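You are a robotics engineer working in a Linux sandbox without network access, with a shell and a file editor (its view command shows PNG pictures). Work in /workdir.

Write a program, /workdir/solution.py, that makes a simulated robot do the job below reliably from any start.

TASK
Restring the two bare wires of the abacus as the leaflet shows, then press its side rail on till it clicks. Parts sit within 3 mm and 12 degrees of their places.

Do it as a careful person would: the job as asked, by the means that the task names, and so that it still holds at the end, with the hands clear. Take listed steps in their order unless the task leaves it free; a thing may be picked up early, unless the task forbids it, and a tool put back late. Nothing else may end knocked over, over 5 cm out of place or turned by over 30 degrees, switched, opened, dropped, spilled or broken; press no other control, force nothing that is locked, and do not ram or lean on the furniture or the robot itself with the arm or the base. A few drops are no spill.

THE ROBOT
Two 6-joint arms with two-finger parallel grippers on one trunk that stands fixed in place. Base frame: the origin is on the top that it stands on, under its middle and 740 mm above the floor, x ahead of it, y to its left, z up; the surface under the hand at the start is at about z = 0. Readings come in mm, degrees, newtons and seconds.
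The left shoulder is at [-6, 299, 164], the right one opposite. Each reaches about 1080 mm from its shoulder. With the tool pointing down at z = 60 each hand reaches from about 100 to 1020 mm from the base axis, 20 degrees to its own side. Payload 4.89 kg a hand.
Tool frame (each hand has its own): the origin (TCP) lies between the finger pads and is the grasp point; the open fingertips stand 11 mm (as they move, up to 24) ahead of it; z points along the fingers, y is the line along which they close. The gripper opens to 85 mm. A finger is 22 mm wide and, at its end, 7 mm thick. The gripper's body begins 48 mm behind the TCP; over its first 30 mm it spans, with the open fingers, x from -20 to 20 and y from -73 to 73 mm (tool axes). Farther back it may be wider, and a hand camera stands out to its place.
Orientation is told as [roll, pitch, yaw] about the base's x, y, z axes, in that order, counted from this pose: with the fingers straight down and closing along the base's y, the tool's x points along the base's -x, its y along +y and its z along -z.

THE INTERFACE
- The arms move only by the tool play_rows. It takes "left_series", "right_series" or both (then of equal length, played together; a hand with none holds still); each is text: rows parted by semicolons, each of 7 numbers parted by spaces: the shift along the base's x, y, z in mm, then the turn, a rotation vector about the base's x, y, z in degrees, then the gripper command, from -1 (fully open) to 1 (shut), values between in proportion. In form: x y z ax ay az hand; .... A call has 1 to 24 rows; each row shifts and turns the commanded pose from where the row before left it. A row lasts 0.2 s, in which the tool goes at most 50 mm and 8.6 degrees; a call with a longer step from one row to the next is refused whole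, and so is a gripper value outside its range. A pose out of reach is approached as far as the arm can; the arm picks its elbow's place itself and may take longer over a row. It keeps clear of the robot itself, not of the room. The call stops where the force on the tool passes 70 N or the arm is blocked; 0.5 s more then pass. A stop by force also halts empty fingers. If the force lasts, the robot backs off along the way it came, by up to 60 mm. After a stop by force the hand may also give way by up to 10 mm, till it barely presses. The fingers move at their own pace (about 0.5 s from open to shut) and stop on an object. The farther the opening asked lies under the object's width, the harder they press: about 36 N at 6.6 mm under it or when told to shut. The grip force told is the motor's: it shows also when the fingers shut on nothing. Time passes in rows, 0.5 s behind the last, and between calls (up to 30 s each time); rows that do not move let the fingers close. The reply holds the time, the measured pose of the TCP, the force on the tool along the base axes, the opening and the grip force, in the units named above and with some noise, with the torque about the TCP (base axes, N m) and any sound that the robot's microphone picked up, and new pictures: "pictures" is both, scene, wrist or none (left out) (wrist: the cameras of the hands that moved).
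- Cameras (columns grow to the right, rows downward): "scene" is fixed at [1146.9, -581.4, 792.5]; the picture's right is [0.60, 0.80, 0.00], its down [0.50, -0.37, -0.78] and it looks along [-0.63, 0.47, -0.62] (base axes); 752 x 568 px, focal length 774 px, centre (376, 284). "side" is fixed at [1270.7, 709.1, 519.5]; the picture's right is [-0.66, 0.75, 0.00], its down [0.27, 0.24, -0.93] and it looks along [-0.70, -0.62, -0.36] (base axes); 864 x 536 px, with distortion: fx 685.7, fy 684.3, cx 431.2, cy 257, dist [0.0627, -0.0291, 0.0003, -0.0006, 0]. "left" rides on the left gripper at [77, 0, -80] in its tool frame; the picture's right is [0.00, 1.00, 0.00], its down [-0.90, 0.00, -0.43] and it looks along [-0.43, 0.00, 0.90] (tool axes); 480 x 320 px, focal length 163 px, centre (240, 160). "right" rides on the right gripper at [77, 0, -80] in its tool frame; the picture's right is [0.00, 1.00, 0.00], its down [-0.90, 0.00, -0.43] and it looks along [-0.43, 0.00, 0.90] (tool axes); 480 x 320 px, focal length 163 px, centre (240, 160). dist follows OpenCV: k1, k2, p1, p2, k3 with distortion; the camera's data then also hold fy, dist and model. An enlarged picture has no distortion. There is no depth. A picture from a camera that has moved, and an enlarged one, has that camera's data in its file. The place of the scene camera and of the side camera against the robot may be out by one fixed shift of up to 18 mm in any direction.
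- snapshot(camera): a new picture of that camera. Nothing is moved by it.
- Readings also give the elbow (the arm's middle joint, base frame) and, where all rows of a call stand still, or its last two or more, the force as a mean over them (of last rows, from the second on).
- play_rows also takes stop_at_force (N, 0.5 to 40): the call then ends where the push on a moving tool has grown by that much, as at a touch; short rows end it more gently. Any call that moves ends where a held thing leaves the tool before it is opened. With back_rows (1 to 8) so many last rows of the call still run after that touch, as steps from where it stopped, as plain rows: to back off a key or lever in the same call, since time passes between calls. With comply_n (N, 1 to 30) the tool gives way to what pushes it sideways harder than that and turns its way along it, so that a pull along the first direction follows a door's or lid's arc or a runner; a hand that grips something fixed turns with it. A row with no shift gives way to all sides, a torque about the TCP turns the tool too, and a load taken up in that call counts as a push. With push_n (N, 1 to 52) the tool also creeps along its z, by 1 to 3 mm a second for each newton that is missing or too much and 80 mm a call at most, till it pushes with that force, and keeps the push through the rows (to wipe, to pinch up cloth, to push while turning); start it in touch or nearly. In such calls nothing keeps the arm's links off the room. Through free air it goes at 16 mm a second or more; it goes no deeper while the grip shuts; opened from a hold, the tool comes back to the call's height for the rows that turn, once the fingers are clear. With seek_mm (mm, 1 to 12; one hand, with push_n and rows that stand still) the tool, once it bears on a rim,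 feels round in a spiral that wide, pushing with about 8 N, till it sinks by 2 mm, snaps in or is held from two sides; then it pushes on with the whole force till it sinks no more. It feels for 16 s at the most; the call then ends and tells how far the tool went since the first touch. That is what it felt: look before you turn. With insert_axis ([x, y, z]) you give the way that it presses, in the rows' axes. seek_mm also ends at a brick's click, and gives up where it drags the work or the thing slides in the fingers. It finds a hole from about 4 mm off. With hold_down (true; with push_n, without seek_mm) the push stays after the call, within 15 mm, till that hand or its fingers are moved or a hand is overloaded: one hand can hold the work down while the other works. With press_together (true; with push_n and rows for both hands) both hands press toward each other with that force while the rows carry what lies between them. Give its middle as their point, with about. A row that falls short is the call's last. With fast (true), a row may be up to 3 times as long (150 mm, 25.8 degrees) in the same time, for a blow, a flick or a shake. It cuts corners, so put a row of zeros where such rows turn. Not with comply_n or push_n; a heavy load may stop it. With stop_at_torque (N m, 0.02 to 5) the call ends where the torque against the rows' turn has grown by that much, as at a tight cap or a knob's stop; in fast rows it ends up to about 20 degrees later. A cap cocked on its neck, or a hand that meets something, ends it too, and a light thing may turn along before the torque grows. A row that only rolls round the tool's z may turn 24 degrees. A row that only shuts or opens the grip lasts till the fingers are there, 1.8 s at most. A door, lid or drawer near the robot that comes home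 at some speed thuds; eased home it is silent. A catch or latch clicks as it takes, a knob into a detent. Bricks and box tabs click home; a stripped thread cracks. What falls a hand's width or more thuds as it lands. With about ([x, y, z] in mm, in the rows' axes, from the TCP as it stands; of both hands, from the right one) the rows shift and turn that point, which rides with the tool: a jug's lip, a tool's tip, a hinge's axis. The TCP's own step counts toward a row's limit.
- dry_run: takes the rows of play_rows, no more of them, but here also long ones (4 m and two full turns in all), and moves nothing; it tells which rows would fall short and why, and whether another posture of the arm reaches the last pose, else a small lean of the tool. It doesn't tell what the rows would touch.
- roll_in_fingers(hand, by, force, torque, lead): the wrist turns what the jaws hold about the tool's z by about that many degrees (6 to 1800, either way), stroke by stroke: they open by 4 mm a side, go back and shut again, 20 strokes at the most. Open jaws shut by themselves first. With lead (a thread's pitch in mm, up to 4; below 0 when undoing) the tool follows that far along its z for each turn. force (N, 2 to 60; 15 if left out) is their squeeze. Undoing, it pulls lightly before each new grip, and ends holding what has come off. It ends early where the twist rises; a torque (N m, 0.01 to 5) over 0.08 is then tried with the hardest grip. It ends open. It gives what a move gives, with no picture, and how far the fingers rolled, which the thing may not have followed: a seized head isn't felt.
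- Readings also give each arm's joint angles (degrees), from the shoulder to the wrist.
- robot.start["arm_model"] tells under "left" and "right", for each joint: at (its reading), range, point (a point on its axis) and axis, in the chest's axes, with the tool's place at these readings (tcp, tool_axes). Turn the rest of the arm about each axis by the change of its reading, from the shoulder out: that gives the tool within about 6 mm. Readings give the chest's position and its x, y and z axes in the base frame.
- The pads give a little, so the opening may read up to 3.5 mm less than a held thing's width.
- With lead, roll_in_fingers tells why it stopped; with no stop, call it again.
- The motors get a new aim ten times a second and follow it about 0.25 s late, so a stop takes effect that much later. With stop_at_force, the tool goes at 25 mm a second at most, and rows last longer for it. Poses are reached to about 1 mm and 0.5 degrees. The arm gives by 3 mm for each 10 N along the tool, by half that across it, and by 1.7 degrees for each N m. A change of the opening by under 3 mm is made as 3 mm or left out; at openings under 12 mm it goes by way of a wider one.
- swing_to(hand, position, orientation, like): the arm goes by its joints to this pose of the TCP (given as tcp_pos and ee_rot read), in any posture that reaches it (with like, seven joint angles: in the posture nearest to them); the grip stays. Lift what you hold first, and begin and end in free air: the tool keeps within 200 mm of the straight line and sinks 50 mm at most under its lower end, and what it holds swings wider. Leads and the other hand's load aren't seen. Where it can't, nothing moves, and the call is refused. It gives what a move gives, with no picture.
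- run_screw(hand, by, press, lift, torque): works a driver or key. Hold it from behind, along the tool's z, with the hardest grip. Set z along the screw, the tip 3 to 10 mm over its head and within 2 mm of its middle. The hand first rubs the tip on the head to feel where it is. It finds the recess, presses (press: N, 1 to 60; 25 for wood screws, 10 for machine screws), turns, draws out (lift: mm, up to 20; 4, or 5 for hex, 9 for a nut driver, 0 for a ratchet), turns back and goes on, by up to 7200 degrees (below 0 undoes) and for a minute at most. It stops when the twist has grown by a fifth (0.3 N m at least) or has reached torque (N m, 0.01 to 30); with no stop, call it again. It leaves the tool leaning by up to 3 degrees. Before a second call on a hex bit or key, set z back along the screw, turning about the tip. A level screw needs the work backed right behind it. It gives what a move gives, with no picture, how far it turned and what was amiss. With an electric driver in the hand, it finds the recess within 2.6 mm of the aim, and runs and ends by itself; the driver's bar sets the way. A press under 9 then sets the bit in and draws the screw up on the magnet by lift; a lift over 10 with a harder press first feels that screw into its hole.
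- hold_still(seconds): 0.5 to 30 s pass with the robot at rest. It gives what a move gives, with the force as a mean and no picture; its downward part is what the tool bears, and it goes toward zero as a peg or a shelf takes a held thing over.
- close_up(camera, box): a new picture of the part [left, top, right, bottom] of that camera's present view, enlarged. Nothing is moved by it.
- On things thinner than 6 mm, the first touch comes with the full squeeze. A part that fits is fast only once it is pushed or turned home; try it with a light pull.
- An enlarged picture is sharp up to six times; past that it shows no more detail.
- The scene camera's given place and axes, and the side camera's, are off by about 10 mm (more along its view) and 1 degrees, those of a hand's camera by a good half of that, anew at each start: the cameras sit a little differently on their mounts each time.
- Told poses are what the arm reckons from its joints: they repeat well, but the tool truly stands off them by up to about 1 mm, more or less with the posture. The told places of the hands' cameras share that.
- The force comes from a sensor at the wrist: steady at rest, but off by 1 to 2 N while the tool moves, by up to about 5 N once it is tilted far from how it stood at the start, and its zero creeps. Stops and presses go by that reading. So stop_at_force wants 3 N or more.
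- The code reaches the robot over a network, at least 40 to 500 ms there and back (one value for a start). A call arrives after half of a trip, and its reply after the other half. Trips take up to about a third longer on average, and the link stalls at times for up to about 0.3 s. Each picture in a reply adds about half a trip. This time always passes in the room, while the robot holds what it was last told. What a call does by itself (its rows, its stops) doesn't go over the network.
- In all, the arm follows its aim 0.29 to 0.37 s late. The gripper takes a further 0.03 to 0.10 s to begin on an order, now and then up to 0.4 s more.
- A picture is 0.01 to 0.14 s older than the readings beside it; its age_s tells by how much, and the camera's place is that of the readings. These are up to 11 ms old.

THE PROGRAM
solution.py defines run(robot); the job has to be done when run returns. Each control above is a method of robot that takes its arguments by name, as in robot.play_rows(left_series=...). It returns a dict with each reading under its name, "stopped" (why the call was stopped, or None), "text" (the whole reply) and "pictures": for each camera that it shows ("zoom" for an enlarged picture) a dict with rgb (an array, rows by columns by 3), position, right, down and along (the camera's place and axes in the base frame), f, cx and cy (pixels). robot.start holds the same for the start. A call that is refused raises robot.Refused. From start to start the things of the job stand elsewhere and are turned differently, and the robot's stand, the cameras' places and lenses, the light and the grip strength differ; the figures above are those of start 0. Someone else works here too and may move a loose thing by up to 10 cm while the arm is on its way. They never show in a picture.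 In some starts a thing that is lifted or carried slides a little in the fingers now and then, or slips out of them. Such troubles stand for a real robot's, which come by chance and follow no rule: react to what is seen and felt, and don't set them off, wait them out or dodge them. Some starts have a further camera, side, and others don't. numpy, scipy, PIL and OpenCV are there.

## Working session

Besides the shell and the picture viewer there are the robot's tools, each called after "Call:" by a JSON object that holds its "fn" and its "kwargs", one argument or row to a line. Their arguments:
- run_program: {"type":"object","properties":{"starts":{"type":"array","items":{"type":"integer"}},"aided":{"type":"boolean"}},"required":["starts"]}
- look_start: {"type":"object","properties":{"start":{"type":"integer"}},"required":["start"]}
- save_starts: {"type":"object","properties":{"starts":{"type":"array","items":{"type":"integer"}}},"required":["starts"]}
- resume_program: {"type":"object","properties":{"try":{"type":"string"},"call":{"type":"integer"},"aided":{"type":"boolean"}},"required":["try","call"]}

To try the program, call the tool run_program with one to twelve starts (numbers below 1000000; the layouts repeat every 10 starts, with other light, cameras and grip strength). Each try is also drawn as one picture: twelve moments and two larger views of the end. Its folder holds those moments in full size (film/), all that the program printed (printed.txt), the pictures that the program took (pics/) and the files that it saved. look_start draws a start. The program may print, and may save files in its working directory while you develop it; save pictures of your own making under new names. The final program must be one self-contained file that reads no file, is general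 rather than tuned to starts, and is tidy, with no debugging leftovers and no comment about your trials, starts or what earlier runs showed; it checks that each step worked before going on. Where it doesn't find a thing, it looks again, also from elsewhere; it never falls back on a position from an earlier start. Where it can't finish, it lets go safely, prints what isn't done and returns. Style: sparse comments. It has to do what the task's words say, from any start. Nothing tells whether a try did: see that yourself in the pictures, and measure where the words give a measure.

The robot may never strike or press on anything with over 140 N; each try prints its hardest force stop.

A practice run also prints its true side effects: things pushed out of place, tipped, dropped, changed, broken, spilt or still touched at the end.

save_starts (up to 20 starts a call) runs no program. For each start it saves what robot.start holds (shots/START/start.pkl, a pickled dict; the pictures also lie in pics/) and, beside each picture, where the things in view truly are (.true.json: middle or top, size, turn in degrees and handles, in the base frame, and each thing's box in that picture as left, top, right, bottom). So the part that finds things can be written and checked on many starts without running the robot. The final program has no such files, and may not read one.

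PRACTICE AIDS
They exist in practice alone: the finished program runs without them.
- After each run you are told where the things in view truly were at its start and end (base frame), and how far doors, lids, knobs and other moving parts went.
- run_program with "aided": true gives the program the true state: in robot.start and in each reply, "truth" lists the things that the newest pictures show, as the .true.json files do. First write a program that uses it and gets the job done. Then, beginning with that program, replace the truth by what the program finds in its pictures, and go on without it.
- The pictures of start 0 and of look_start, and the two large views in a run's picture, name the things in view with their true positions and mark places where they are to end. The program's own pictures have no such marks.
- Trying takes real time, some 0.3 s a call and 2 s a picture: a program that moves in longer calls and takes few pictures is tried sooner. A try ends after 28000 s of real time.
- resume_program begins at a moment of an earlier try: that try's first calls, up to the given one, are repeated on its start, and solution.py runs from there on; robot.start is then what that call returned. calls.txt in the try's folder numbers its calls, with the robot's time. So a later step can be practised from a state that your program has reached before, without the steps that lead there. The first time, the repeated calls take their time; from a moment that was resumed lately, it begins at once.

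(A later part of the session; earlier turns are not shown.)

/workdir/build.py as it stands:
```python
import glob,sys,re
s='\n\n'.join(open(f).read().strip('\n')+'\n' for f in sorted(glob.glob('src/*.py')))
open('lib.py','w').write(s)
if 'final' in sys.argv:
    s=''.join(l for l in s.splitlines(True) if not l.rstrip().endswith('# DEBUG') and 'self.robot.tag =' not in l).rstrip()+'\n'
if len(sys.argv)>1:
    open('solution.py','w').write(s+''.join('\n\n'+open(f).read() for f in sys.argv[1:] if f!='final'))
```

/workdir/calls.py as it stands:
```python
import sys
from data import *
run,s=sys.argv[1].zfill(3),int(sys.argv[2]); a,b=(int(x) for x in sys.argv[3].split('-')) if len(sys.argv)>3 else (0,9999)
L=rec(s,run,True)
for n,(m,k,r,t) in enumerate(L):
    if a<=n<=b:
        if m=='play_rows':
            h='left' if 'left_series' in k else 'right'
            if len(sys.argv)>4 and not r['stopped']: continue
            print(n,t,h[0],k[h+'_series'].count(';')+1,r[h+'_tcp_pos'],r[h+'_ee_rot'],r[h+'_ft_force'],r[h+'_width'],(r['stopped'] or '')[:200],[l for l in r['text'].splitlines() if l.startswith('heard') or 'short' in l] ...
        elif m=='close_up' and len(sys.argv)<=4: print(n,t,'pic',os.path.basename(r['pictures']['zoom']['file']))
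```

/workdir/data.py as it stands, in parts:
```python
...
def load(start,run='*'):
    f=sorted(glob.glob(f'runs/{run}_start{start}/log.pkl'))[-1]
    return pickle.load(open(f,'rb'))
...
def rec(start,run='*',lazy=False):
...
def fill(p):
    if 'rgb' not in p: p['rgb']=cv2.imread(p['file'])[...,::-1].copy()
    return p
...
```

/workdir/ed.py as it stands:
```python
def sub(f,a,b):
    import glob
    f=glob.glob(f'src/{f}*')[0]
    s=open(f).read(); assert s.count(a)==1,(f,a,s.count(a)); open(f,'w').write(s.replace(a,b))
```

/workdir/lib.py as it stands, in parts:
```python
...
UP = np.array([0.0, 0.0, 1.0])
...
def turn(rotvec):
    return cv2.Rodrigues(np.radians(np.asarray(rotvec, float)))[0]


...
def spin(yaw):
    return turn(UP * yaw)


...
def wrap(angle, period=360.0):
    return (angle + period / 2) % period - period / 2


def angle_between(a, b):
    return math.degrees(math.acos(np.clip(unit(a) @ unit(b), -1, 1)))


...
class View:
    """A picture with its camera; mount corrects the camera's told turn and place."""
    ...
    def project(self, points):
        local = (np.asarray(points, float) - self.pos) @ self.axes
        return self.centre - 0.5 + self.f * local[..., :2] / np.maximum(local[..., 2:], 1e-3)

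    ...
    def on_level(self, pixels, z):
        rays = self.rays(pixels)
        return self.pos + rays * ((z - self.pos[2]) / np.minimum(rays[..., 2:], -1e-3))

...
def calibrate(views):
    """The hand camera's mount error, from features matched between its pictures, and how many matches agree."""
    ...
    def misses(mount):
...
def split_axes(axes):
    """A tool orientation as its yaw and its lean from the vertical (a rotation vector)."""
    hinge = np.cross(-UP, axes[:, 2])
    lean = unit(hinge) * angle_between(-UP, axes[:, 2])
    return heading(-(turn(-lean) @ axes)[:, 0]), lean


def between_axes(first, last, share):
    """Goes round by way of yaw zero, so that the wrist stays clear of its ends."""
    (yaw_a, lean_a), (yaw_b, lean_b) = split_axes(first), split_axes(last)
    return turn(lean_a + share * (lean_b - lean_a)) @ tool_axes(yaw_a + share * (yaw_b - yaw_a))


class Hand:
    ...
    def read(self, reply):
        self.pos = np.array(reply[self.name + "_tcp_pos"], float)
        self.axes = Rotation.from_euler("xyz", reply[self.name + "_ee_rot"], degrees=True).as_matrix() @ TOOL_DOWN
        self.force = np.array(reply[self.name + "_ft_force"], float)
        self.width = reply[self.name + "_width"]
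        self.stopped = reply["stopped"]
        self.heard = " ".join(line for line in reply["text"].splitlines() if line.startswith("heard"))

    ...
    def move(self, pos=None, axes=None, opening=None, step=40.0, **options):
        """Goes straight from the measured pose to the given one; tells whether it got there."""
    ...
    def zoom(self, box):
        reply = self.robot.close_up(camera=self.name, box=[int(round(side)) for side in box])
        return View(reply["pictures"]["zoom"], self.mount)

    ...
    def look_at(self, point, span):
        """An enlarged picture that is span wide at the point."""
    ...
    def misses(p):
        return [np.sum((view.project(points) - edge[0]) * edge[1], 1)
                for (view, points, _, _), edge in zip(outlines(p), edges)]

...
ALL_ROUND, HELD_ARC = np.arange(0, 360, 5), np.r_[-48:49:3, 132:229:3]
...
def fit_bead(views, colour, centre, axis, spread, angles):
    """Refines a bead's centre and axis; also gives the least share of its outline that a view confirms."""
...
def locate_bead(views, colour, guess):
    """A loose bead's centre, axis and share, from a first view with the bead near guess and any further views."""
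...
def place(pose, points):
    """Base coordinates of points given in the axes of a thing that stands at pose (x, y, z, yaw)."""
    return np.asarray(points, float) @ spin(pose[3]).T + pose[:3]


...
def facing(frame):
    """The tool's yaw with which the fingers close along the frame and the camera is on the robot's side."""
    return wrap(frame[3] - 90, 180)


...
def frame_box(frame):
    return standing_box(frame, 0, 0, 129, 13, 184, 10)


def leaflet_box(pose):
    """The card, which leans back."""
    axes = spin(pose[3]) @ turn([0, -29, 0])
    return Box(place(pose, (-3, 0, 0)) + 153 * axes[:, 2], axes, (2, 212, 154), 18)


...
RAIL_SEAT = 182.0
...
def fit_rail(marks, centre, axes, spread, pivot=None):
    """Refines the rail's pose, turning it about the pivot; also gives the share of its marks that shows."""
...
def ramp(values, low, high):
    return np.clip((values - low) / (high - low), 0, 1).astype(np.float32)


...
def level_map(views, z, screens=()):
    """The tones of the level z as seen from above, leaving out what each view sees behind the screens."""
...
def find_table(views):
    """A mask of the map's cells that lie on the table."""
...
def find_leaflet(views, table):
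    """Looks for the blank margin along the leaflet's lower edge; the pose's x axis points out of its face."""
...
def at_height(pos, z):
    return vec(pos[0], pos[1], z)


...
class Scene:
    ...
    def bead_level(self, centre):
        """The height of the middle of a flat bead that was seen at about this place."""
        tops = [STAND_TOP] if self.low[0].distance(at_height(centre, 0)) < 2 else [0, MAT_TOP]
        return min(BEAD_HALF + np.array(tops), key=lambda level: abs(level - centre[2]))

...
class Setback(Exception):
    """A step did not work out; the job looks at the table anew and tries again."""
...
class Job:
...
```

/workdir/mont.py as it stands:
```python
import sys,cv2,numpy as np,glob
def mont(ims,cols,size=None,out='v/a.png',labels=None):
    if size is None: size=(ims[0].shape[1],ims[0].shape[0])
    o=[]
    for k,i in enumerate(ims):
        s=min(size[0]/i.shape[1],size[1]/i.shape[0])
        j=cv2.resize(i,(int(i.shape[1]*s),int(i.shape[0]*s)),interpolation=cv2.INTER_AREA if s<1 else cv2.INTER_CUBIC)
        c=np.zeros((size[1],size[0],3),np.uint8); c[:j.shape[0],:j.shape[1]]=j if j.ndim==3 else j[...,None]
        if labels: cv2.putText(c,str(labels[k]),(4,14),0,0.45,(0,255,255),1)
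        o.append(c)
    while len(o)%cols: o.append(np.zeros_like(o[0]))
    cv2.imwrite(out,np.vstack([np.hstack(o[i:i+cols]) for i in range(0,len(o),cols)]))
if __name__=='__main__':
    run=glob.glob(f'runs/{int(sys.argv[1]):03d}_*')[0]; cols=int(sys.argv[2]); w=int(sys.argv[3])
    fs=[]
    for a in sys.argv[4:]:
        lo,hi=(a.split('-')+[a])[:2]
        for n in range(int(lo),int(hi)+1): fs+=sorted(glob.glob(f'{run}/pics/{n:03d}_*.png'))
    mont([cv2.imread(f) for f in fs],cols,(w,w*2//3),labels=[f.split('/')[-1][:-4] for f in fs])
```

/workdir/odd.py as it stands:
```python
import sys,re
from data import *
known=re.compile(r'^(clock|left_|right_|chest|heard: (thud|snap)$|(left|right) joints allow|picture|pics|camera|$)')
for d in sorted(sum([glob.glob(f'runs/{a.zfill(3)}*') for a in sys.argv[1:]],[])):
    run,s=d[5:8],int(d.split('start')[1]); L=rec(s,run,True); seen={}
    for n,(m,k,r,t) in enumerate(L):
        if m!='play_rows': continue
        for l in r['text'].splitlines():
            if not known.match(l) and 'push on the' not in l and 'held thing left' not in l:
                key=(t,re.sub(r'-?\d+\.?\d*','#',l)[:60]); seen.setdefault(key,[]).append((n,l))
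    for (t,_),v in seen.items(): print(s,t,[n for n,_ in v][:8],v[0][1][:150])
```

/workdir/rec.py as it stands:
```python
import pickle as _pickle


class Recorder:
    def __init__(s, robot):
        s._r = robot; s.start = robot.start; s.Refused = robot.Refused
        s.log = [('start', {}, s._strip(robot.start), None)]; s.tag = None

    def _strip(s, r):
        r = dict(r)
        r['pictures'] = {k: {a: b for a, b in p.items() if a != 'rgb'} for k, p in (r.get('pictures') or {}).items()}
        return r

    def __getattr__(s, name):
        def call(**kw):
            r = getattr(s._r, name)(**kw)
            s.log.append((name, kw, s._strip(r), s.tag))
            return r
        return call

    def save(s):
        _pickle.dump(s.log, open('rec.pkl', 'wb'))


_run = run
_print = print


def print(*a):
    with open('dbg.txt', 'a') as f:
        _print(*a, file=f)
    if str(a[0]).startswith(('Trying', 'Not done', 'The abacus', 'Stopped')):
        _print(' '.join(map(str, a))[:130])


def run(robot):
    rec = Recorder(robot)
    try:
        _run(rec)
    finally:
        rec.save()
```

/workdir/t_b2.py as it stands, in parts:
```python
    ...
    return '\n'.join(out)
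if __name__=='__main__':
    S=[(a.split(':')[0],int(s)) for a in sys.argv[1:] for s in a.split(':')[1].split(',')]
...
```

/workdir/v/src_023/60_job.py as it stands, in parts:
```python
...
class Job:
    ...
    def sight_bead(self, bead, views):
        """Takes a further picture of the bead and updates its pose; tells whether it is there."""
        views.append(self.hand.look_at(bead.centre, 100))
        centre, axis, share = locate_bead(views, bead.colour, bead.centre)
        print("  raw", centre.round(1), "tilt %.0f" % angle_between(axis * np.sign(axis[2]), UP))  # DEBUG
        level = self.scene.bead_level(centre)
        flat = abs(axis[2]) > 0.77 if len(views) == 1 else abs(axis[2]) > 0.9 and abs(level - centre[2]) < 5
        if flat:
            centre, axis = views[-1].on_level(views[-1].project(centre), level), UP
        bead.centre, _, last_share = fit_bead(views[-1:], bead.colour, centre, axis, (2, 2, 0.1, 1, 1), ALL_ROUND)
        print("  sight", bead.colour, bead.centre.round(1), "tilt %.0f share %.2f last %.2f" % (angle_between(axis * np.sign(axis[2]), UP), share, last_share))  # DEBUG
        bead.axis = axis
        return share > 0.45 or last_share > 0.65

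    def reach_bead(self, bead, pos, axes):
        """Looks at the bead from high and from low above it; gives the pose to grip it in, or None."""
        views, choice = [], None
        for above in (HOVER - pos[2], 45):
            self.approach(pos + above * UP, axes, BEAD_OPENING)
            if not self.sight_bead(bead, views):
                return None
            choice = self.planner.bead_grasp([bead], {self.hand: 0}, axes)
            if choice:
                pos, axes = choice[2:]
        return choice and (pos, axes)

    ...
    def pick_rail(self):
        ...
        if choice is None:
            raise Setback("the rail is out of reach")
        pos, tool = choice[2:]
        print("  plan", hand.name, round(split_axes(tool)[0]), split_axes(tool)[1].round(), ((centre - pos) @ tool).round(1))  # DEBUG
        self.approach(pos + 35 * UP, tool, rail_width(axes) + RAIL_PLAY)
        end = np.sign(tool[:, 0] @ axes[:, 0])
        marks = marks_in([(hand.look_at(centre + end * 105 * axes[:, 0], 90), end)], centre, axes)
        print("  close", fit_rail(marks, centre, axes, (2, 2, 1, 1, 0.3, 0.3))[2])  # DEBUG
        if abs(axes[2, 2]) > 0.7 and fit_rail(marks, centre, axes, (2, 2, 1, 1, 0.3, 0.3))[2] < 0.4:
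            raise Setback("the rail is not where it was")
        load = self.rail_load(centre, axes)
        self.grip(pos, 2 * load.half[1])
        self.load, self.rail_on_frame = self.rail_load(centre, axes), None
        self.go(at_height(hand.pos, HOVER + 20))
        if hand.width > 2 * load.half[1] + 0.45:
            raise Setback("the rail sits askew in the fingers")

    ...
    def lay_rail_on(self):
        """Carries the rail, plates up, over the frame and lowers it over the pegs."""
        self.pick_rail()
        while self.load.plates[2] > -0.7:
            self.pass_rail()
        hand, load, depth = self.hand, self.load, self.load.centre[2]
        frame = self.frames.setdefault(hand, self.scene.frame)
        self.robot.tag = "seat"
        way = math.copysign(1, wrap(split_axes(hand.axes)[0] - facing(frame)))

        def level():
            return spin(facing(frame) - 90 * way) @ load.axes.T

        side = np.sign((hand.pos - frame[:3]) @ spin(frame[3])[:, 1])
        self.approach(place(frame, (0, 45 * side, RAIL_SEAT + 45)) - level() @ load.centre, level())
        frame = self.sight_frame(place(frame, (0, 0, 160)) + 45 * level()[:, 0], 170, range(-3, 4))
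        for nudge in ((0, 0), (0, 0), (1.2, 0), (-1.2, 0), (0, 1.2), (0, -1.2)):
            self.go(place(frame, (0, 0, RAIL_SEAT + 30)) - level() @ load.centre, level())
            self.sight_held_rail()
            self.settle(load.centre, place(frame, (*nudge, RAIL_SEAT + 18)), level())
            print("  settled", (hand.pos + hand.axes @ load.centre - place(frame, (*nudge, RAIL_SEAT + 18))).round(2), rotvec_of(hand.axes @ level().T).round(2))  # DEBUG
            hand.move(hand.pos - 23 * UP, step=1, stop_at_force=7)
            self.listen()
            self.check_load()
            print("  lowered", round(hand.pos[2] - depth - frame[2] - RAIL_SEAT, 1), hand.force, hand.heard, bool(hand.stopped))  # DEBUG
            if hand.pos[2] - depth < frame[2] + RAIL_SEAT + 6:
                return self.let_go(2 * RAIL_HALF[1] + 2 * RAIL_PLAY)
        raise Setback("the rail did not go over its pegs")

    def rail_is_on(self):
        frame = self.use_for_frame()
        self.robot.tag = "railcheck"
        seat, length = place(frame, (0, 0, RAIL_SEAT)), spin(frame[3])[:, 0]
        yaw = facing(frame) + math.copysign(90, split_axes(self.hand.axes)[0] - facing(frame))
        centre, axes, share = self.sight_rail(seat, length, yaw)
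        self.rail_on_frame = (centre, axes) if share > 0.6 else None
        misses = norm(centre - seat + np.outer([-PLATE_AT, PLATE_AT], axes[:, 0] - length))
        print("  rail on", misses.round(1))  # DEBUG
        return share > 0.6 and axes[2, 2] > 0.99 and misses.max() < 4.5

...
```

View /workdir/v/a.png

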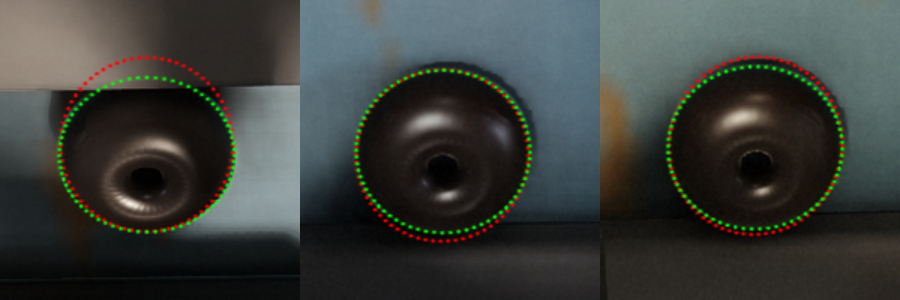

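```bash
cd /workdir && cat > e4.py <<'E'
from ed import sub
import re
s=open('src/60_job.py').read()
a=s.index('        views.append(self.hand.look_at(bead.centre, 100))'); b=s.index('    def reach_bead')
s=s[:a]+'''        view = self.hand.look_at(bead.centre, 100)
        views.append(view)
        centre, axis, share = locate_bead(views, bead.colour, bead.centre)
        print("  raw", centre.round(1), "tilt %.0f" % angle_between(axis * np.sign(axis[2]), UP))  # DEBUG
        level = self.scene.bead_level(centre)
        leaning, lying = (fit_bead([view], bead.colour, *pose, (2, 2, 0.1, 1, 1), ALL_ROUND)
                          for pose in ((centre, axis), (view.on_level(view.project(centre), level), UP)))
        if len(views) == 1:
            flat = abs(axis[2]) > 0.77
        else:
            flat = (abs(axis[2]) > 0.9 or lying[2] > leaning[2]) and abs(level - centre[2]) < 5
        bead.centre, _, last_share = lying if flat else leaning
        bead.axis = UP if flat else axis
        print("  sight", bead.colour, bead.centre.round(1), "tilt %.0f share %.2f last %.2f" % (angle_between(bead.axis * np.sign(bead.axis[2]), UP), share, last_share))  # DEBUG
        return share > 0.45 or last_share > 0.65

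'''+s[b:]
open('src/60_job.py','w').write(s)
sub('60','''        if abs(axes[2, 2]) > 0.7 and fit_rail(''','''        if fit_rail(''')
sub('60','''            if hand.pos[2] - depth < frame[2] + RAIL_SEAT + 6:''','''            if hand.pos[2] - max(depth, load.centre[2]) < frame[2] + RAIL_SEAT + 6:''')
sub('60','''        return share > 0.6 and axes[2, 2] > 0.99 and misses.max() < 4.5''','''        return share > 0.5 and axes[2, 2] > 0.99 and misses.max() < 4.5''')
E
python3 e4.py; python3 build.py; cat slips.py; for r in 018 022 023; do python3 slips.py $r | cut -c1-220; done; cat flip.py resume.py
```

```text
import sys
from data import *
import re
tot={}
for d in sorted(sum([glob.glob(f'runs/{a.zfill(3)}*') for a in sys.argv[1:]],[])):
    run,s=d[5:8],int(d.split('start')[1]); L=rec(s,run,True); held=None; n_ok=[]
    for n,(m,k,r,t) in enumerate(L):
        if m!='play_rows': continue
        h='left' if 'left_series' in k else 'right'; cmd=(1-float(k[h+'_series'].split()[-1]))*42.5; w=r[h+'_width']
        if held is None and t in('pick','rail') and cmd<17 and w>20: held=[(n,t,r[h+'_tcp_pos'],w,'')]
        elif held is not None:
            if cmd>17: n_ok.append(held[0][3]); held=None; continue
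            held.append((n,t,r[h+'_tcp_pos'],w,' '.join(l for l in r['text'].splitlines() if l.startswith('heard'))+(r['stopped'] or '')[:75]))
            if w<19:
                print(s,h,'after',len(n_ok)); [print('    ',*x) for x in held[:1]+held[1:][-3:]]; held=None
    print(s,'carries ok',len(n_ok),'corner',sum(w>23.7 for w in n_ok))
71 left after 5
     185 pick [493.3, -251.9, 34.1] 24.4 
     186 pick [493.0, -251.9, 179.2] 13.3 stopped in row 4 (left hand): the held thing left the tool; the commanded p
71 left after 13
     419 pick [624.1, 403.6, 36.1] 24.1 
     420 pick [624.5, 403.4, 230.6] 22.9 
     421 thread [593.7, 223.2, 230.3] 15.9 heard: thudstopped in row 6 (left hand): the held thing left the tool; the commanded p
71 right after 13
     455 pick [670.2, -81.7, 25.9] 24.4 
     456 pick [669.6, -81.9, 229.8] 24.4 
     457 thread [591.8, 77.5, 230.6] 16.5 heard: thudstopped in row 6 (right hand): the held thing left the tool; the commanded 
71 carries ok 17 corner 9
72 carries ok 15 corner 7
74 right after 7
     230 pick [408.0, -128.2, 26.0] 24.4 
     231 pick [407.9, -128.2, 229.7] 24.4 
     232 thread [434.1, -120.2, 230.5] 13.2 heard: thudstopped in row 1 (right hand): the held thing left the tool; the commanded 
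74 carries ok 19 corner 9
75 carries ok 15 corner 10
76 carries ok 17 corner 10
77 carries ok 19 corner 16
78 left after 11
     271 pick [554.6, -203.9, 35.1] 24.5 
     272 pick [554.6, -203.5, 229.8] 24.5 
     273 thread [560.0, -104.9, 230.4] 15.3 heard: thudstopped in row 3 (left hand): the held thing left the tool; the commanded p
78 carries ok 16 corner 9
79 carries ok 15 corner 9
83 right after 9
     286 pick [619.2, -198.1, 24.2] 24.4 
     287 pick [619.8, -197.9, 229.2] 24.4 
     288 thread [575.7, -118.7, 229.7] 16.4 heard: thudstopped in row 6 (right hand): the held thing left the tool; the commanded 
83 right after 12
     380 pick [599.2, 55.4, 35.8] 24.4 
     381 pick [599.5, 55.4, 229.9] 13.6 heard: thudstopped in row 5 (right hand): the held thing left the tool; the commanded 
83 carries ok 16 corner 10
90 carries ok 15 corner 10
91 carries ok 15 corner 11
92 right after 7
     194 pick [626.6, -333.8, 35.7] 24.4 
     195 pick [625.8, -334.0, 229.8] 24.4 
     196 thread [578.3, -130.9, 229.5] 15.2 heard: thudstopped in row 9 (right hand): the held thing left the tool; the commanded 
92 carries ok 15 corner 9
93 carries ok 17 corner 10
94 carries ok 16 corner 8
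95 carries ok 15 corner 9
96 carries ok 15 corner 10
97 carries ok 15 corner 13
98 carries ok 16 corner 10
99 carries ok 15 corner 10
100 carries ok 15 corner 10
101 carries ok 15 corner 11
102 carries ok 16 corner 8
103 carries ok 17 corner 12
104 carries ok 17 corner 8
105 carries ok 15 corner 9
106 left after 14
     413 rail [574.6, 250.7, 45.4] 22.1 
     414 rail [574.0, 250.0, 250.3] 13.1 heard: thudstopped in row 9 (left hand): the held thing left the tool; the commanded p
106 carries ok 14 corner 11
107 carries ok 15 corner 13
108 left after 4
     134 pick [590.7, 328.6, 36.0] 24.0 
     135 pick [590.9, 328.4, 229.9] 24.0 
     136 thread [585.1, 257.3, 230.0] 16.0 heard: thudstopped in row 4 (left hand): the held thing left the tool; the commanded p
108 carries ok 16 corner 8
109 carries ok 15 corner 9
_lay = Job.lay_rail_on
FLIP = [0]


def lay_rail_on(self):
    if not FLIP[0]:
        FLIP[0] = 1
        self.pick_rail()
        n = 2 if self.scene.frame[1] > 0 else 1
        self.load.plates = vec(0, 0, 1) if n == 2 else vec(0, 1, 0)
        while self.load.plates[2] > -0.7:
            self.pass_rail()
        raise Setback("flipped on purpose")
    _lay(self)


Job.lay_rail_on = lay_rail_on
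RESUME = 14
```

```bash
cd /workdir && cat > drop_rail.py <<'E'
_pick = Job.pick_rail
DROPS = [0]


def pick_rail(self):
    _pick(self)
    if DROPS[0] < 1:
        DROPS[0] += 1
        rng = np.random.default_rng(int(self.robot.start["pictures"]["scene"]["rgb"].sum()))
        hand, load, frame = self.hand, self.load, self.scene.frame
        way = math.copysign(1, wrap(split_axes(hand.axes)[0] - facing(frame)))
        level = spin(facing(frame) - 90 * way) @ load.axes.T
        side = np.sign((hand.pos - frame[:3]) @ spin(frame[3])[:, 1])
        goal = at_height(place(frame, (0, 45 * side, RAIL_SEAT + 45)) - level @ load.centre, 250)
        f = rng.uniform(0, 1)
        hand.move(hand.pos + f * (goal - hand.pos), between_axes(hand.axes, level, f))
        hand.move(hand.pos + rng.normal(size=3) * [15, 15, 0], turn(hand.axes[:, 0] * rng.uniform(-15, 15)) @ hand.axes, 30)
        print("Trying DROP", round(f, 2), hand.pos.round())
        self.load = None
        raise Setback("dropped on purpose")


Job.pick_rail = pick_rail
RESUME = 14
E
python3 build.py rec.py drop_rail.py
```

```text
(no output)
```

Call:
{"fn": "run_program", "kwargs": {
  "starts": [110,111,112,114,116,117]
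}}

```text
start 110: the program ran to its end; ended at 374 s after 243 calls; force stops 0; side effects: none; picture: runs/024_start110/film.png
truly, at the start (base frame, mm): light abacus bead middle [493.0, -136.0, 16.0], turned 90.0 degrees; light abacus bead middle [559.0, -138.0, 16.0], turned 90.0 degrees; light abacus bead middle [466.0, 360.0, 16.0], turned 53.0 degrees; light abacus bead middle [657.0, -265.0, 16.0], turned 150.0 degrees; dark abacus bead middle [494.0, -252.0, 16.0], turned 90.0 degrees; dark abacus bead middle [553.0, 284.0, 16.0], turned 90.0 degrees; light abacus bead middle [557.0, -194.0, 16.0], turned 90.0 degrees; light abacus bead middle [599.0, 10.0, 6.0], turned -5.0 degrees; light abacus bead middle [532.0, 240.0, 6.0], turned 113.0 degrees; light abacus bead middle [494.0, -194.0, 16.0], turned 90.0 degrees; light abacus bead middle [601.0, -228.0, 16.0], turned -33.0 degrees; dark abacus bead middle [590.0, 343.0, 16.0], turned 90.0 degrees; dark abacus bead middle [556.0, -253.0, 16.0], turned 90.0 degrees; light abacus bead middle [442.0, 312.0, 16.0], turned -67.0 degrees; abacus side rail middle [525.0, 419.0, 26.0], turned 180.0 degrees; open abacus frame middle [505.0, 80.0, 100.0], turned 90.0 degrees
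truly, at the end (base frame, mm): light abacus bead middle [493.0, -136.0, 16.0], turned 90.0 degrees; light abacus bead middle [559.0, -138.0, 16.0], turned 90.0 degrees; light abacus bead middle [466.0, 360.0, 16.0], turned 53.0 degrees; light abacus bead middle [657.0, -265.0, 16.0], turned 150.0 degrees; dark abacus bead middle [494.0, -252.0, 16.0], turned 90.0 degrees; dark abacus bead middle [553.0, 284.0, 16.0], turned 90.0 degrees; light abacus bead middle [557.0, -194.0, 16.0], turned 90.0 degrees; light abacus bead middle [599.0, 10.0, 6.0], turned -5.0 degrees; light abacus bead middle [532.0, 240.0, 6.0], turned 113.0 degrees; light abacus bead middle [494.0, -194.0, 16.0], turned 90.0 degrees; light abacus bead middle [601.0, -228.0, 16.0], turned -33.0 degrees; dark abacus bead middle [590.0, 343.0, 16.0], turned 90.0 degrees; dark abacus bead middle [556.0, -253.0, 16.0], turned 90.0 degrees; light abacus bead middle [442.0, 312.0, 16.0], turned -67.0 degrees; abacus side rail middle [344.0, 275.0, 11.0], turned -93.0 degrees; noodle machine crank middle [276.0, -644.0, 187.0], turned to 0.0 degrees (shut 0.0, open 360.0)
truly, parts that move: noodle machine crank turns from 0 (shut) to 360 (open) degrees: 0 at the start, 0 to 0 on the way, 0 at the end
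Trying DROP 0.67 [452. 212. 250.]
Trying again: dropped on purpose
Trying again: the rail is not to be seen
Trying again: the rail is not to be seen
Trying again: the rail is not to be seen
Trying again: the rail is not to be seen
Trying again: the rail is not to be seen
Not done: laying the rail on; pressing the rail home

start 111: the program ran to its end; ended at 261 s after 154 calls; force stops 0; side effects: none; picture: runs/024_start111/film.png
truly, at the start (base frame, mm): light abacus bead middle [493.0, -136.0, 16.0], turned 90.0 degrees; light abacus bead middle [559.0, -138.0, 16.0], turned 90.0 degrees; light abacus bead middle [467.0, 336.0, 16.0], turned -73.0 degrees; light abacus bead middle [656.0, -369.0, 6.0], turned 69.0 degrees; dark abacus bead middle [494.0, -251.0, 16.0], turned 90.0 degrees; dark abacus bead middle [496.0, 242.0, 6.0], turned 170.0 degrees; light abacus bead middle [557.0, -194.0, 16.0], turned 90.0 degrees; light abacus bead middle [429.0, -182.0, 16.0], turned 16.0 degrees; light abacus bead middle [486.0, 285.0, 16.0], turned 90.0 degrees; light abacus bead middle [494.0, -194.0, 16.0], turned 90.0 degrees; light abacus bead middle [624.0, -195.0, 16.0], turned 90.0 degrees; dark abacus bead middle [624.0, 404.0, 16.0], turned -97.0 degrees; dark abacus bead middle [556.0, -253.0, 16.0], turned 90.0 degrees; light abacus bead middle [669.0, 209.0, 6.0], turned 3.0 degrees; abacus side rail middle [506.0, 493.0, 17.0], turned 126.0 degrees; open abacus frame middle [505.0, 80.0, 100.0], turned 90.0 degrees
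truly, at the end (base frame, mm): light abacus bead middle [493.0, -136.0, 16.0], turned 90.0 degrees; light abacus bead middle [559.0, -138.0, 16.0], turned 90.0 degrees; light abacus bead middle [466.0, 336.0, 16.0], turned -73.0 degrees; light abacus bead middle [656.0, -369.0, 6.0], turned 69.0 degrees; dark abacus bead middle [494.0, -251.0, 16.0], turned 90.0 degrees; dark abacus bead middle [496.0, 242.0, 6.0], turned 170.0 degrees; light abacus bead middle [557.0, -194.0, 16.0], turned 90.0 degrees; light abacus bead middle [429.0, -182.0, 16.0], turned 16.0 degrees; light abacus bead middle [490.0, 275.0, 16.0], turned 86.0 degrees; light abacus bead middle [494.0, -194.0, 16.0], turned 90.0 degrees; light abacus bead middle [624.0, -195.0, 16.0], turned 90.0 degrees; dark abacus bead middle [624.0, 404.0, 16.0], turned -97.0 degrees; dark abacus bead middle [556.0, -253.0, 16.0], turned 90.0 degrees; light abacus bead middle [669.0, 209.0, 6.0], turned 3.0 degrees; abacus side rail middle [505.0, 80.0, 182.0], turned -90.0 degrees; noodle machine crank middle [276.0, -644.0, 187.0], turned to 0.0 degrees (shut 0.0, open 360.0)
truly, parts that move: noodle machine crank turns from 0 (shut) to 360 (open) degrees: 0 at the start, 0 to 0 on the way, 0 at the end
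Trying DROP 0.22 [541. 365. 250.]
Trying again: dropped on purpose
The abacus is strung and its rail is on.

start 112: the program ran to its end; ended at 331 s after 154 calls; force stops 0; side effects: none; picture: runs/024_start112/film.png
truly, at the start (base frame, mm): light abacus bead middle [493.0, -336.0, 16.0], turned 90.0 degrees; light abacus bead middle [559.0, -338.0, 16.0], turned 90.0 degrees; light abacus bead middle [488.0, 152.0, 16.0], turned -107.0 degrees; light abacus bead middle [701.0, -326.0, 6.0], turned 109.0 degrees; dark abacus bead middle [494.0, -452.0, 16.0], turned 90.0 degrees; dark abacus bead middle [598.0, 41.0, 6.0], turned -8.0 degrees; light abacus bead middle [557.0, -394.0, 16.0], turned 90.0 degrees; light abacus bead middle [626.0, -335.0, 16.0], turned 90.0 degrees; light abacus bead middle [486.0, 85.0, 16.0], turned 90.0 degrees; light abacus bead middle [582.0, -441.0, 16.0], turned -79.0 degrees; light abacus bead middle [624.0, -442.0, 16.0], turned -8.0 degrees; dark abacus bead middle [590.0, 143.0, 16.0], turned 90.0 degrees; dark abacus bead middle [536.0, -437.0, 16.0], turned -119.0 degrees; light abacus bead middle [412.0, 303.0, 6.0], turned -119.0 degrees; abacus side rail middle [525.0, 219.0, 26.0], turned -180.0 degrees; open abacus frame middle [505.0, -120.0, 100.0], turned 90.0 degrees
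truly, at the end (base frame, mm): light abacus bead middle [493.0, -336.0, 16.0], turned 90.0 degrees; light abacus bead middle [559.0, -338.0, 16.0], turned 90.0 degrees; light abacus bead middle [488.0, 152.0, 16.0], turned -107.0 degrees; light abacus bead middle [701.0, -326.0, 6.0], turned 109.0 degrees; dark abacus bead middle [494.0, -452.0, 16.0], turned 90.0 degrees; dark abacus bead middle [598.0, 41.0, 6.0], turned -8.0 degrees; light abacus bead middle [557.0, -394.0, 16.0], turned 90.0 degrees; light abacus bead middle [626.0, -335.0, 16.0], turned 90.0 degrees; light abacus bead middle [486.0, 85.0, 16.0], turned 90.0 degrees; light abacus bead middle [582.0, -441.0, 16.0], turned -79.0 degrees; light abacus bead middle [624.0, -442.0, 16.0], turned -8.0 degrees; dark abacus bead middle [590.0, 143.0, 16.0], turned 90.0 degrees; dark abacus bead middle [536.0, -437.0, 16.0], turned -119.0 degrees; light abacus bead middle [412.0, 303.0, 6.0], turned -119.0 degrees; abacus side rail middle [505.0, -120.0, 182.0], turned -90.0 degrees
Trying DROP 0.93 [459. -91. 250.]
Trying again: dropped on purpose
The abacus is strung and its rail is on.

start 114: the program ran to its end; ended at 264 s after 147 calls; force stops 0; side effects: none; picture: runs/024_start114/film.png
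truly, at the start (base frame, mm): light abacus bead middle [493.0, -336.0, 16.0], turned 90.0 degrees; light abacus bead middle [559.0, -338.0, 16.0], turned 90.0 degrees; light abacus bead middle [504.0, 122.0, 16.0], turned 155.0 degrees; light abacus bead middle [417.0, -522.0, 6.0], turned -131.0 degrees; dark abacus bead middle [472.0, -452.0, 16.0], turned 61.0 degrees; dark abacus bead middle [592.0, 59.0, 6.0], turned 107.0 degrees; light abacus bead middle [557.0, -394.0, 16.0], turned 90.0 degrees; light abacus bead middle [425.0, -186.0, 6.0], turned 152.0 degrees; light abacus bead middle [547.0, 69.0, 11.0], turned -56.0 degrees; light abacus bead middle [494.0, -394.0, 16.0], turned 90.0 degrees; light abacus bead middle [624.0, -395.0, 16.0], turned 90.0 degrees; dark abacus bead middle [596.0, 159.0, 16.0], turned 86.0 degrees; dark abacus bead middle [556.0, -453.0, 16.0], turned 90.0 degrees; light abacus bead middle [680.0, -47.0, 6.0], turned 149.0 degrees; abacus side rail middle [631.0, 291.0, 16.0], turned 138.0 degrees; open abacus frame middle [505.0, -120.0, 100.0], turned 90.0 degrees
truly, at the end (base frame, mm): light abacus bead middle [493.0, -336.0, 16.0], turned 90.0 degrees; light abacus bead middle [559.0, -338.0, 16.0], turned 90.0 degrees; light abacus bead middle [504.0, 122.0, 16.0], turned 155.0 degrees; light abacus bead middle [417.0, -522.0, 6.0], turned -131.0 degrees; dark abacus bead middle [472.0, -452.0, 16.0], turned 61.0 degrees; dark abacus bead middle [592.0, 59.0, 6.0], turned 107.0 degrees; light abacus bead middle [557.0, -394.0, 16.0], turned 90.0 degrees; light abacus bead middle [425.0, -186.0, 6.0], turned 152.0 degrees; light abacus bead middle [487.0, 40.0, 6.0], turned -17.0 degrees; light abacus bead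 middle [494.0, -394.0, 16.0], turned 90.0 degrees; light abacus bead middle [624.0, -395.0, 16.0], turned 90.0 degrees; dark abacus bead middle [596.0, 159.0, 16.0], turned 86.0 degrees; dark abacus bead middle [556.0, -453.0, 16.0], turned 90.0 degrees; light abacus bead middle [680.0, -47.0, 6.0], turned 149.0 degrees; abacus side rail middle [505.0, -120.0, 182.0], turned 90.0 degrees
Trying DROP 0.68 [590. -15. 250.]
Trying again: dropped on purpose
The abacus is strung and its rail is on.

start 116: the program ran to its end; ended at 289 s after 165 calls; force stops 0; side effects: none; picture: runs/024_start116/film.png
truly, at the start (base frame, mm): light abacus bead middle [493.0, -336.0, 16.0], turned 90.0 degrees; light abacus bead middle [559.0, -338.0, 16.0], turned 90.0 degrees; light abacus bead middle [485.0, 123.0, 16.0], turned -12.0 degrees; light abacus bead middle [703.0, -341.0, 6.0], turned -30.0 degrees; dark abacus bead middle [494.0, -451.0, 16.0], turned 90.0 degrees; dark abacus bead middle [581.0, 59.0, 6.0], turned 24.0 degrees; light abacus bead middle [557.0, -394.0, 16.0], turned 90.0 degrees; light abacus bead middle [432.0, -411.0, 16.0], turned 8.0 degrees; light abacus bead middle [493.0, 77.0, 16.0], turned 31.0 degrees; light abacus bead middle [494.0, -394.0, 16.0], turned 90.0 degrees; light abacus bead middle [624.0, -395.0, 16.0], turned 90.0 degrees; dark abacus bead middle [592.0, 161.0, 16.0], turned 91.0 degrees; dark abacus bead middle [567.0, -438.0, 16.0], turned 126.0 degrees; light abacus bead middle [430.0, 226.0, 16.0], turned 5.0 degrees; abacus side rail middle [576.0, 319.0, 15.0], turned 89.0 degrees; noodle machine crank middle [276.0, -844.0, 187.0], turned to 0.0 degrees (shut 0.0, open 360.0)
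truly, at the end (base frame, mm): light abacus bead middle [493.0, -336.0, 16.0], turned 90.0 degrees; light abacus bead middle [559.0, -338.0, 16.0], turned 90.0 degrees; light abacus bead middle [485.0, 123.0, 16.0], turned -12.0 degrees; light abacus bead middle [703.0, -341.0, 6.0], turned -30.0 degrees; dark abacus bead middle [494.0, -451.0, 16.0], turned 90.0 degrees; dark abacus bead middle [584.0, 60.0, 6.0], turned 29.0 degrees; light abacus bead middle [557.0, -394.0, 16.0], turned 90.0 degrees; light abacus bead middle [432.0, -411.0, 16.0], turned 8.0 degrees; light abacus bead middle [493.0, 77.0, 16.0], turned 31.0 degrees; light abacus bead middle [494.0, -394.0, 16.0], turned 90.0 degrees; light abacus bead middle [624.0, -395.0, 16.0], turned 90.0 degrees; dark abacus bead middle [592.0, 161.0, 16.0], turned 91.0 degrees; dark abacus bead middle [567.0, -438.0, 16.0], turned 126.0 degrees; light abacus bead middle [430.0, 226.0, 16.0], turned 5.0 degrees; abacus side rail middle [505.0, -120.0, 182.0], turned -90.0 degrees
truly, parts that move: noodle machine crank turns from 0 (shut) to 360 (open) degrees: 0 at the start, 0 to 0 on the way, 0 at the end
Trying DROP 0.4 [568.  48. 250.]
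Trying again: dropped on purpose
The abacus is strung and its rail is on.

start 117: the program ran to its end; ended at 405 s after 242 calls; force stops 0; side effects: none; picture: runs/024_start117/film.png
truly, at the start (base frame, mm): light abacus bead middle [493.0, -336.0, 16.0], turned 90.0 degrees; light abacus bead middle [559.0, -338.0, 16.0], turned 90.0 degrees; light abacus bead middle [510.0, 126.0, 16.0], turned 10.0 degrees; light abacus bead middle [412.0, -420.0, 16.0], turned 81.0 degrees; dark abacus bead middle [494.0, -451.0, 16.0], turned 90.0 degrees; dark abacus bead middle [530.0, 62.0, 16.0], turned 55.0 degrees; light abacus bead middle [557.0, -394.0, 16.0], turned 90.0 degrees; light abacus bead middle [433.0, -365.0, 16.0], turned 7.0 degrees; light abacus bead middle [601.0, 38.0, 6.0], turned 140.0 degrees; light abacus bead middle [494.0, -394.0, 16.0], turned 90.0 degrees; light abacus bead middle [624.0, -395.0, 16.0], turned 90.0 degrees; dark abacus bead middle [610.0, 151.0, 16.0], turned -28.0 degrees; dark abacus bead middle [556.0, -453.0, 16.0], turned 90.0 degrees; light abacus bead middle [685.0, -96.0, 6.0], turned 180.0 degrees; abacus side rail middle [523.0, 234.0, 23.0], turned -163.0 degrees; open abacus frame middle [505.0, -120.0, 100.0], turned 90.0 degrees
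truly, at the end (base frame, mm): light abacus bead middle [493.0, -336.0, 16.0], turned 90.0 degrees; light abacus bead middle [559.0, -338.0, 16.0], turned 90.0 degrees; light abacus bead middle [510.0, 126.0, 16.0], turned 10.0 degrees; light abacus bead middle [412.0, -420.0, 16.0], turned 81.0 degrees; dark abacus bead middle [494.0, -451.0, 16.0], turned 90.0 degrees; dark abacus bead middle [530.0, 62.0, 16.0], turned 55.0 degrees; light abacus bead middle [557.0, -394.0, 16.0], turned 90.0 degrees; light abacus bead middle [433.0, -365.0, 16.0], turned 7.0 degrees; light abacus bead middle [601.0, 38.0, 6.0], turned 140.0 degrees; light abacus bead middle [494.0, -394.0, 16.0], turned 90.0 degrees; light abacus bead middle [624.0, -395.0, 16.0], turned 90.0 degrees; dark abacus bead middle [610.0, 151.0, 16.0], turned -28.0 degrees; dark abacus bead middle [556.0, -453.0, 16.0], turned 90.0 degrees; light abacus bead middle [685.0, -96.0, 6.0], turned 180.0 degrees; abacus side rail middle [461.0, -117.0, 24.0], turned -91.0 degrees
Trying DROP 0.99 [ 448. -121.  251.]
Trying again: dropped on purpose
Trying again: the rail is out of reach
Trying again: the rail is out of reach
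Trying again: the rail is out of reach
Trying again: the rail is out of reach
Trying again: the rail is out of reach
Not done: laying the rail on; pressing the rail home
```

```bash
cd /workdir && for s in 110 111 112 114 116 117; do echo "== $s"; sed -n '/DROP/,$p' runs/024_start$s/dbg.txt | grep -v -E "settled|touch|push|wires|STEP|rail on" | sed -E 's/^survey \[[^]]*\] 1.0/survey/; s/\[\(.*//' | head -14 | cut -c1-110; done; python3 odd.py 024 | grep -v "as much as was asked" | cut -c1-200
python3 - <<'E'
import cv2,numpy as np
ims=[cv2.imread(f'runs/024_start{s}/film.png')[600:] for s in (110,117)]
cv2.imwrite('v/a.png',np.vstack(ims))
E
```

```text
== 110
Trying DROP 0.67 [452. 212. 250.]
Trying again: dropped on purpose
survey [ 576. -206.    0.  -39.] 0.28 
  rail [505.7  76.9 172.9] [-120.7    1.6   89.9] 0.38
Trying again: the rail is not to be seen
survey [ 566. -198.    0.  -39.] 0.28 
  rail [491.9  77.9 170.1] [51.3  0.2 90.3] 0.35
Trying again: the rail is not to be seen
survey [ 576. -206.    0.  -39.] 0.28 
  rail [501.2  77.6 167.1] [-87.7  -1.7  90. ] 0.41
Trying again: the rail is not to be seen
survey [ 576.  -206.     0.   -38.4] 0.28 
  rail [505.6  84.9 177.4] [-61.8   3.4  89.2] 0.29
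Trying again: the rail is not to be seen
== 111
Trying DROP 0.22 [541. 365. 250.]
Trying again: dropped on purpose
survey [500.  428.    0.   87.6] 0.92 
  rail [515.   80.5 165.3] [53.7  1.5 89.9] 0.33
  rail [500.1 425.9  18.8] [179.3  -0.3  87. ] 0.96
  plan left -93 [ 0. -1.  0.] [-25.   -0.   19.5]
  close 0.8055555555555556
  grip [ 0.8 -0.5 -0.6] 22.1 [ 0.3  0.1 -0.2]
  grip [ 0.   0.1 -0.2] 15.3 [ 0.8 -0.3 -0.5]
  grip [ 0.2 -0.4  0.5] 22.1 [-3.5 -0.1  0.5]
  held [ 0.25  0.15 -0.95] [-0.   -0.21  0.  ] 1.0 22.1
  lowered 1.2 [ 0.7 -0.1  0.8]  True
  rail [503.9  78.8 184.7] [-0.1  0.1 89.8] 0.86
  rail [504.6  79.4 183.4] [-0.3 -0.2 89.9] 0.86
== 112
Trying DROP 0.93 [459. -91. 250.]
Trying again: dropped on purpose
survey [ 408.  -106.     0.   -83.4] 0.81 
  rail [ 504.5 -117.2  169.9] [-89.4   0.4  89.9] 0.35
  rail [ 407.2 -104.9    8.5] [-1.792e+02 -1.000e-01 -8.350e+01] 0.93
  plan right -84 [-0. -1.  0.] [-25.   -0.   19.5]
  close 0.6111111111111112
  grip [0.7 0.5 0.1] 22.1 [-0.3  0.7  0.5]
  grip [ 0.1  0.2 -0.2] 14.7 [-0.4 -1.1  3. ]
  grip [ 0.1 -0.5 -0.5] 22.1 [-0.1  0.6  1.5]
  held [ 0.5   0.72 -1.3 ] [-0.   -0.28 -0.  ] 1.0 22.1
  lowered 0.8 [-0.6  0.2  1.6]  True
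  rail [ 505.9 -119.5  184.5] [-0.5  0.  89.7] 0.86
  rail [ 505.3 -120.   183.7] [-0.2 -0.  89.7] 0.92
== 114
Trying DROP 0.68 [590. -15. 250.]
Trying again: dropped on purpose
survey [564.   22.    0.  -79.2] 0.55 
  rail [ 507.7 -119.1  165.7] [93.2  0.7 89.7] 0.44
gauge right [0.1  0.04 0.18 0.57 0.23 0.39] [ 5.0484e+02 -1.2015e+02  3.0000e-02  8.9860e+01] [0.94 0.95 0.9  
  rail [567.9   9.2  15.9] [  1.    2.8 -79.3] 0.75
  plan right -79 [ 3. -0.  0.] [-70.   -0.   19.5]
  close 0.5833333333333334
  grip [-0.   0.   0.5] 22.0 [0.5 0.9 0.7]
  held [ 0.42 -0.04 -0.7 ] [-0.01 -0.02  0.  ] 0.89 22.0
  lowered 2.2 [0.4 0.  1.1]  True
  rail [ 505.4 -120.6  184.7] [-0.7  0.  89.7] 0.75
  rail [ 505.5 -120.7  183.6] [-0.8  0.  89.7] 0.74
The abacus is strung and its rail is on.
== 116
Trying DROP 0.4 [568.  48. 250.]
Trying again: dropped on purpose
survey [550.  130.    0.  -81.6] 0.81 
  rail [ 504.1 -120.6  166. ] [ 0.7 -0.2 90. ] 0.33
gauge right [ 0.12 -0.03  0.14  0.4   0.79 -0.66] [ 505.04 -119.62   -0.     89.87] [0.99 0.98 0.96 1.   1.  ]
  rail [550.7 128.5  18.7] [-174.9    0.3  -81.2] 0.72
  plan right -81 [ 1. -5.  0.] [-25.   -0.   19.5]
  close 0.9722222222222222
  grip [0.4 0.6 0. ] 22.4 [1.1 0.3 1.7]
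  grip [ 0.  -0.1 -0.5] 15.7 [ 2.9  1.1 -0.3]
  grip [ 0.2 -0.4 -0.5] 22.0 [ 3.3 -0.2  2.8]
  held [-2.01  0.13 -1.51] [ 0.   -0.28 -0.  ] 1.0 22.0
  lowered 0.5 [0.9 0.8 1.5]  True
  rail [ 505.5 -119.5  184.5] [-1.5  0.  89.9] 0.71
== 117
Trying DROP 0.99 [ 448. -121.  251.]
Trying again: dropped on purpose
survey [ 466.  -112.     0.   -91.8] 0.56 
  rail [ 503.2 -120.5  166.2] [ 1.1 -0.2 90. ] 0.41
Trying again: the rail is out of reach
survey [ 466.  -102.     0.   -91.2] 0.48 
  rail [ 502.2 -125.5  177.8] [-5.4 -2.3 90.7] 0.31
Trying again: the rail is out of reach
survey [ 464.  -114.     0.   -91.8] 0.63 
  rail [ 503.3 -120.2  165.4] [ 0.4 -0.4 90. ] 0.39
Trying again: the rail is out of reach
survey [ 466.  -112.     0.   -91.2] 0.56 
  rail [ 505.8 -125.9  177.1] [-24.   -1.3  90.6] 0.29
Trying again: the rail is out of reach
116 pass [120] the left upper arm leant on something, up to 11 N
```

View /workdir/v/a.png

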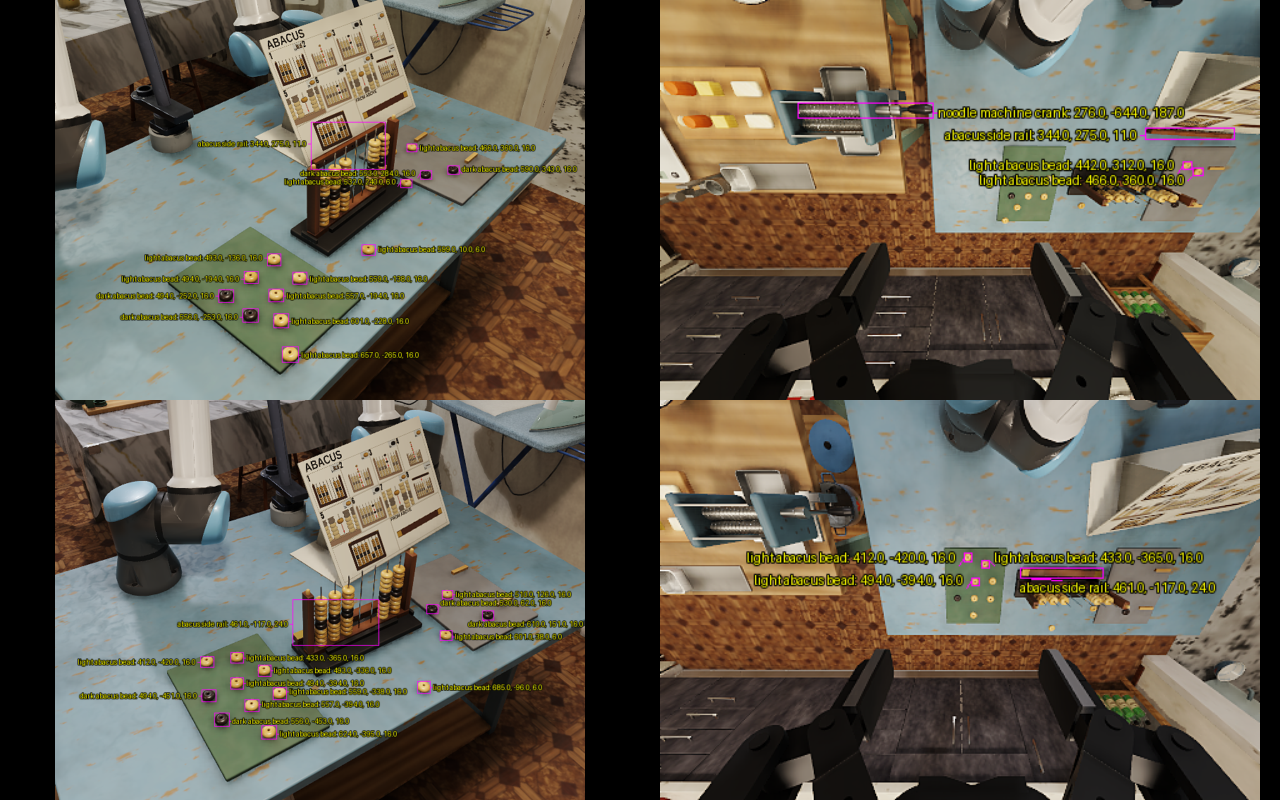

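```bash
cd /workdir; cat > t_m2.py <<'E'
from data import *
from lib import *
import sys
def svs(run,s,k):
    L=rec(s,run,True); Z=[e for e in L if e[3]=='survey' and e[0]=='close_up']
    G={e[1]['hand']:e[1]['mount'] for e in L if e[0]=='note'}
    for h in ('left','right'):
        if h not in G:
            f=f'v/mount_{run}_{s}_{h}.pkl'
            if not os.path.exists(f): pickle.dump(calibrate([View(fill(e[2]['pictures']['zoom'])) for e in Z[:20] if e[1]['camera']==h])[0],open(f,'wb'))
            G[h]=pickle.load(open(f,'rb'))
    fr=[e[1]['frame'] for e in L if e[0]=='note'][0]
    return L,[View(fill(e[2]['pictures']['zoom']),G[e[1]['camera']]) for e in Z[20*k:20*k+20]],fr
def g(a,lo,hi): return cv2.cvtColor((255*ramp(a,lo,hi)).astype(np.uint8),cv2.COLOR_GRAY2BGR)
if __name__=='__main__':
    rows=[]
    for s,y in ((110,275),(117,-117)):
        L,V,fr=svs('024',s,1); T=find_table(V); lf,sc=find_leaflet(V,T); print(lf,sc)
        scr=[frame_box(fr),leaflet_box(lf)]
        j=int((y+800)/2); cut=lambda a:a[50:250,j-100:j+100]
        w,r,b=level_map(V,20,scr); w2,r2,b2=level_map(V,20,scr[:1])
        rows.append(np.hstack([cv2.resize(x,None,fx=1.8,fy=1.8) for x in (g(cut(w),0,1.5),g(cut(r),0,1),g(cut(w2),0,1.5),g(cut(r2),0,1))]))
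    cv2.imwrite('v/a.png',np.vstack(rows))
E
python3 t_m2.py; python3 calls.py 24 117 | grep -v pic | awk '$2=="rail"' | tail -3 | cut -c1-120;  python3 calls.py 24 110 | grep -v pic | awk '$2=="rail"' | tail -2 | cut -c1-120
```

```text
[350.  354.    0.   -1.2] 0.5664018
[312.  156.    0.   10.2] 0.73871446
55 rail r 9 [500.5, 226.1, 249.5] [0.1, 2.9, 17.3] [0.0, 0.6, -0.8] 22.0  []
56 rail r 10 [461.8, -142.1, 251.2] [0.4, 0.0, 89.1] [0.2, 0.4, -0.9] 22.0  []
57 rail r 2 [447.6, -120.9, 251.4] [13.6, 0.1, 89.1] [-0.8, -0.7, -0.8] 30.4  ['heard: thud']
57 rail l 8 [474.4, 176.3, 250.1] [-0.4, 0.0, 59.9] [0.5, 0.9, -0.7] 22.1  []
58 rail l 2 [452.2, 211.6, 250.0] [6.5, 0.2, 59.9] [-0.1, 0.1, -0.2] 30.4  ['heard: thud']
```

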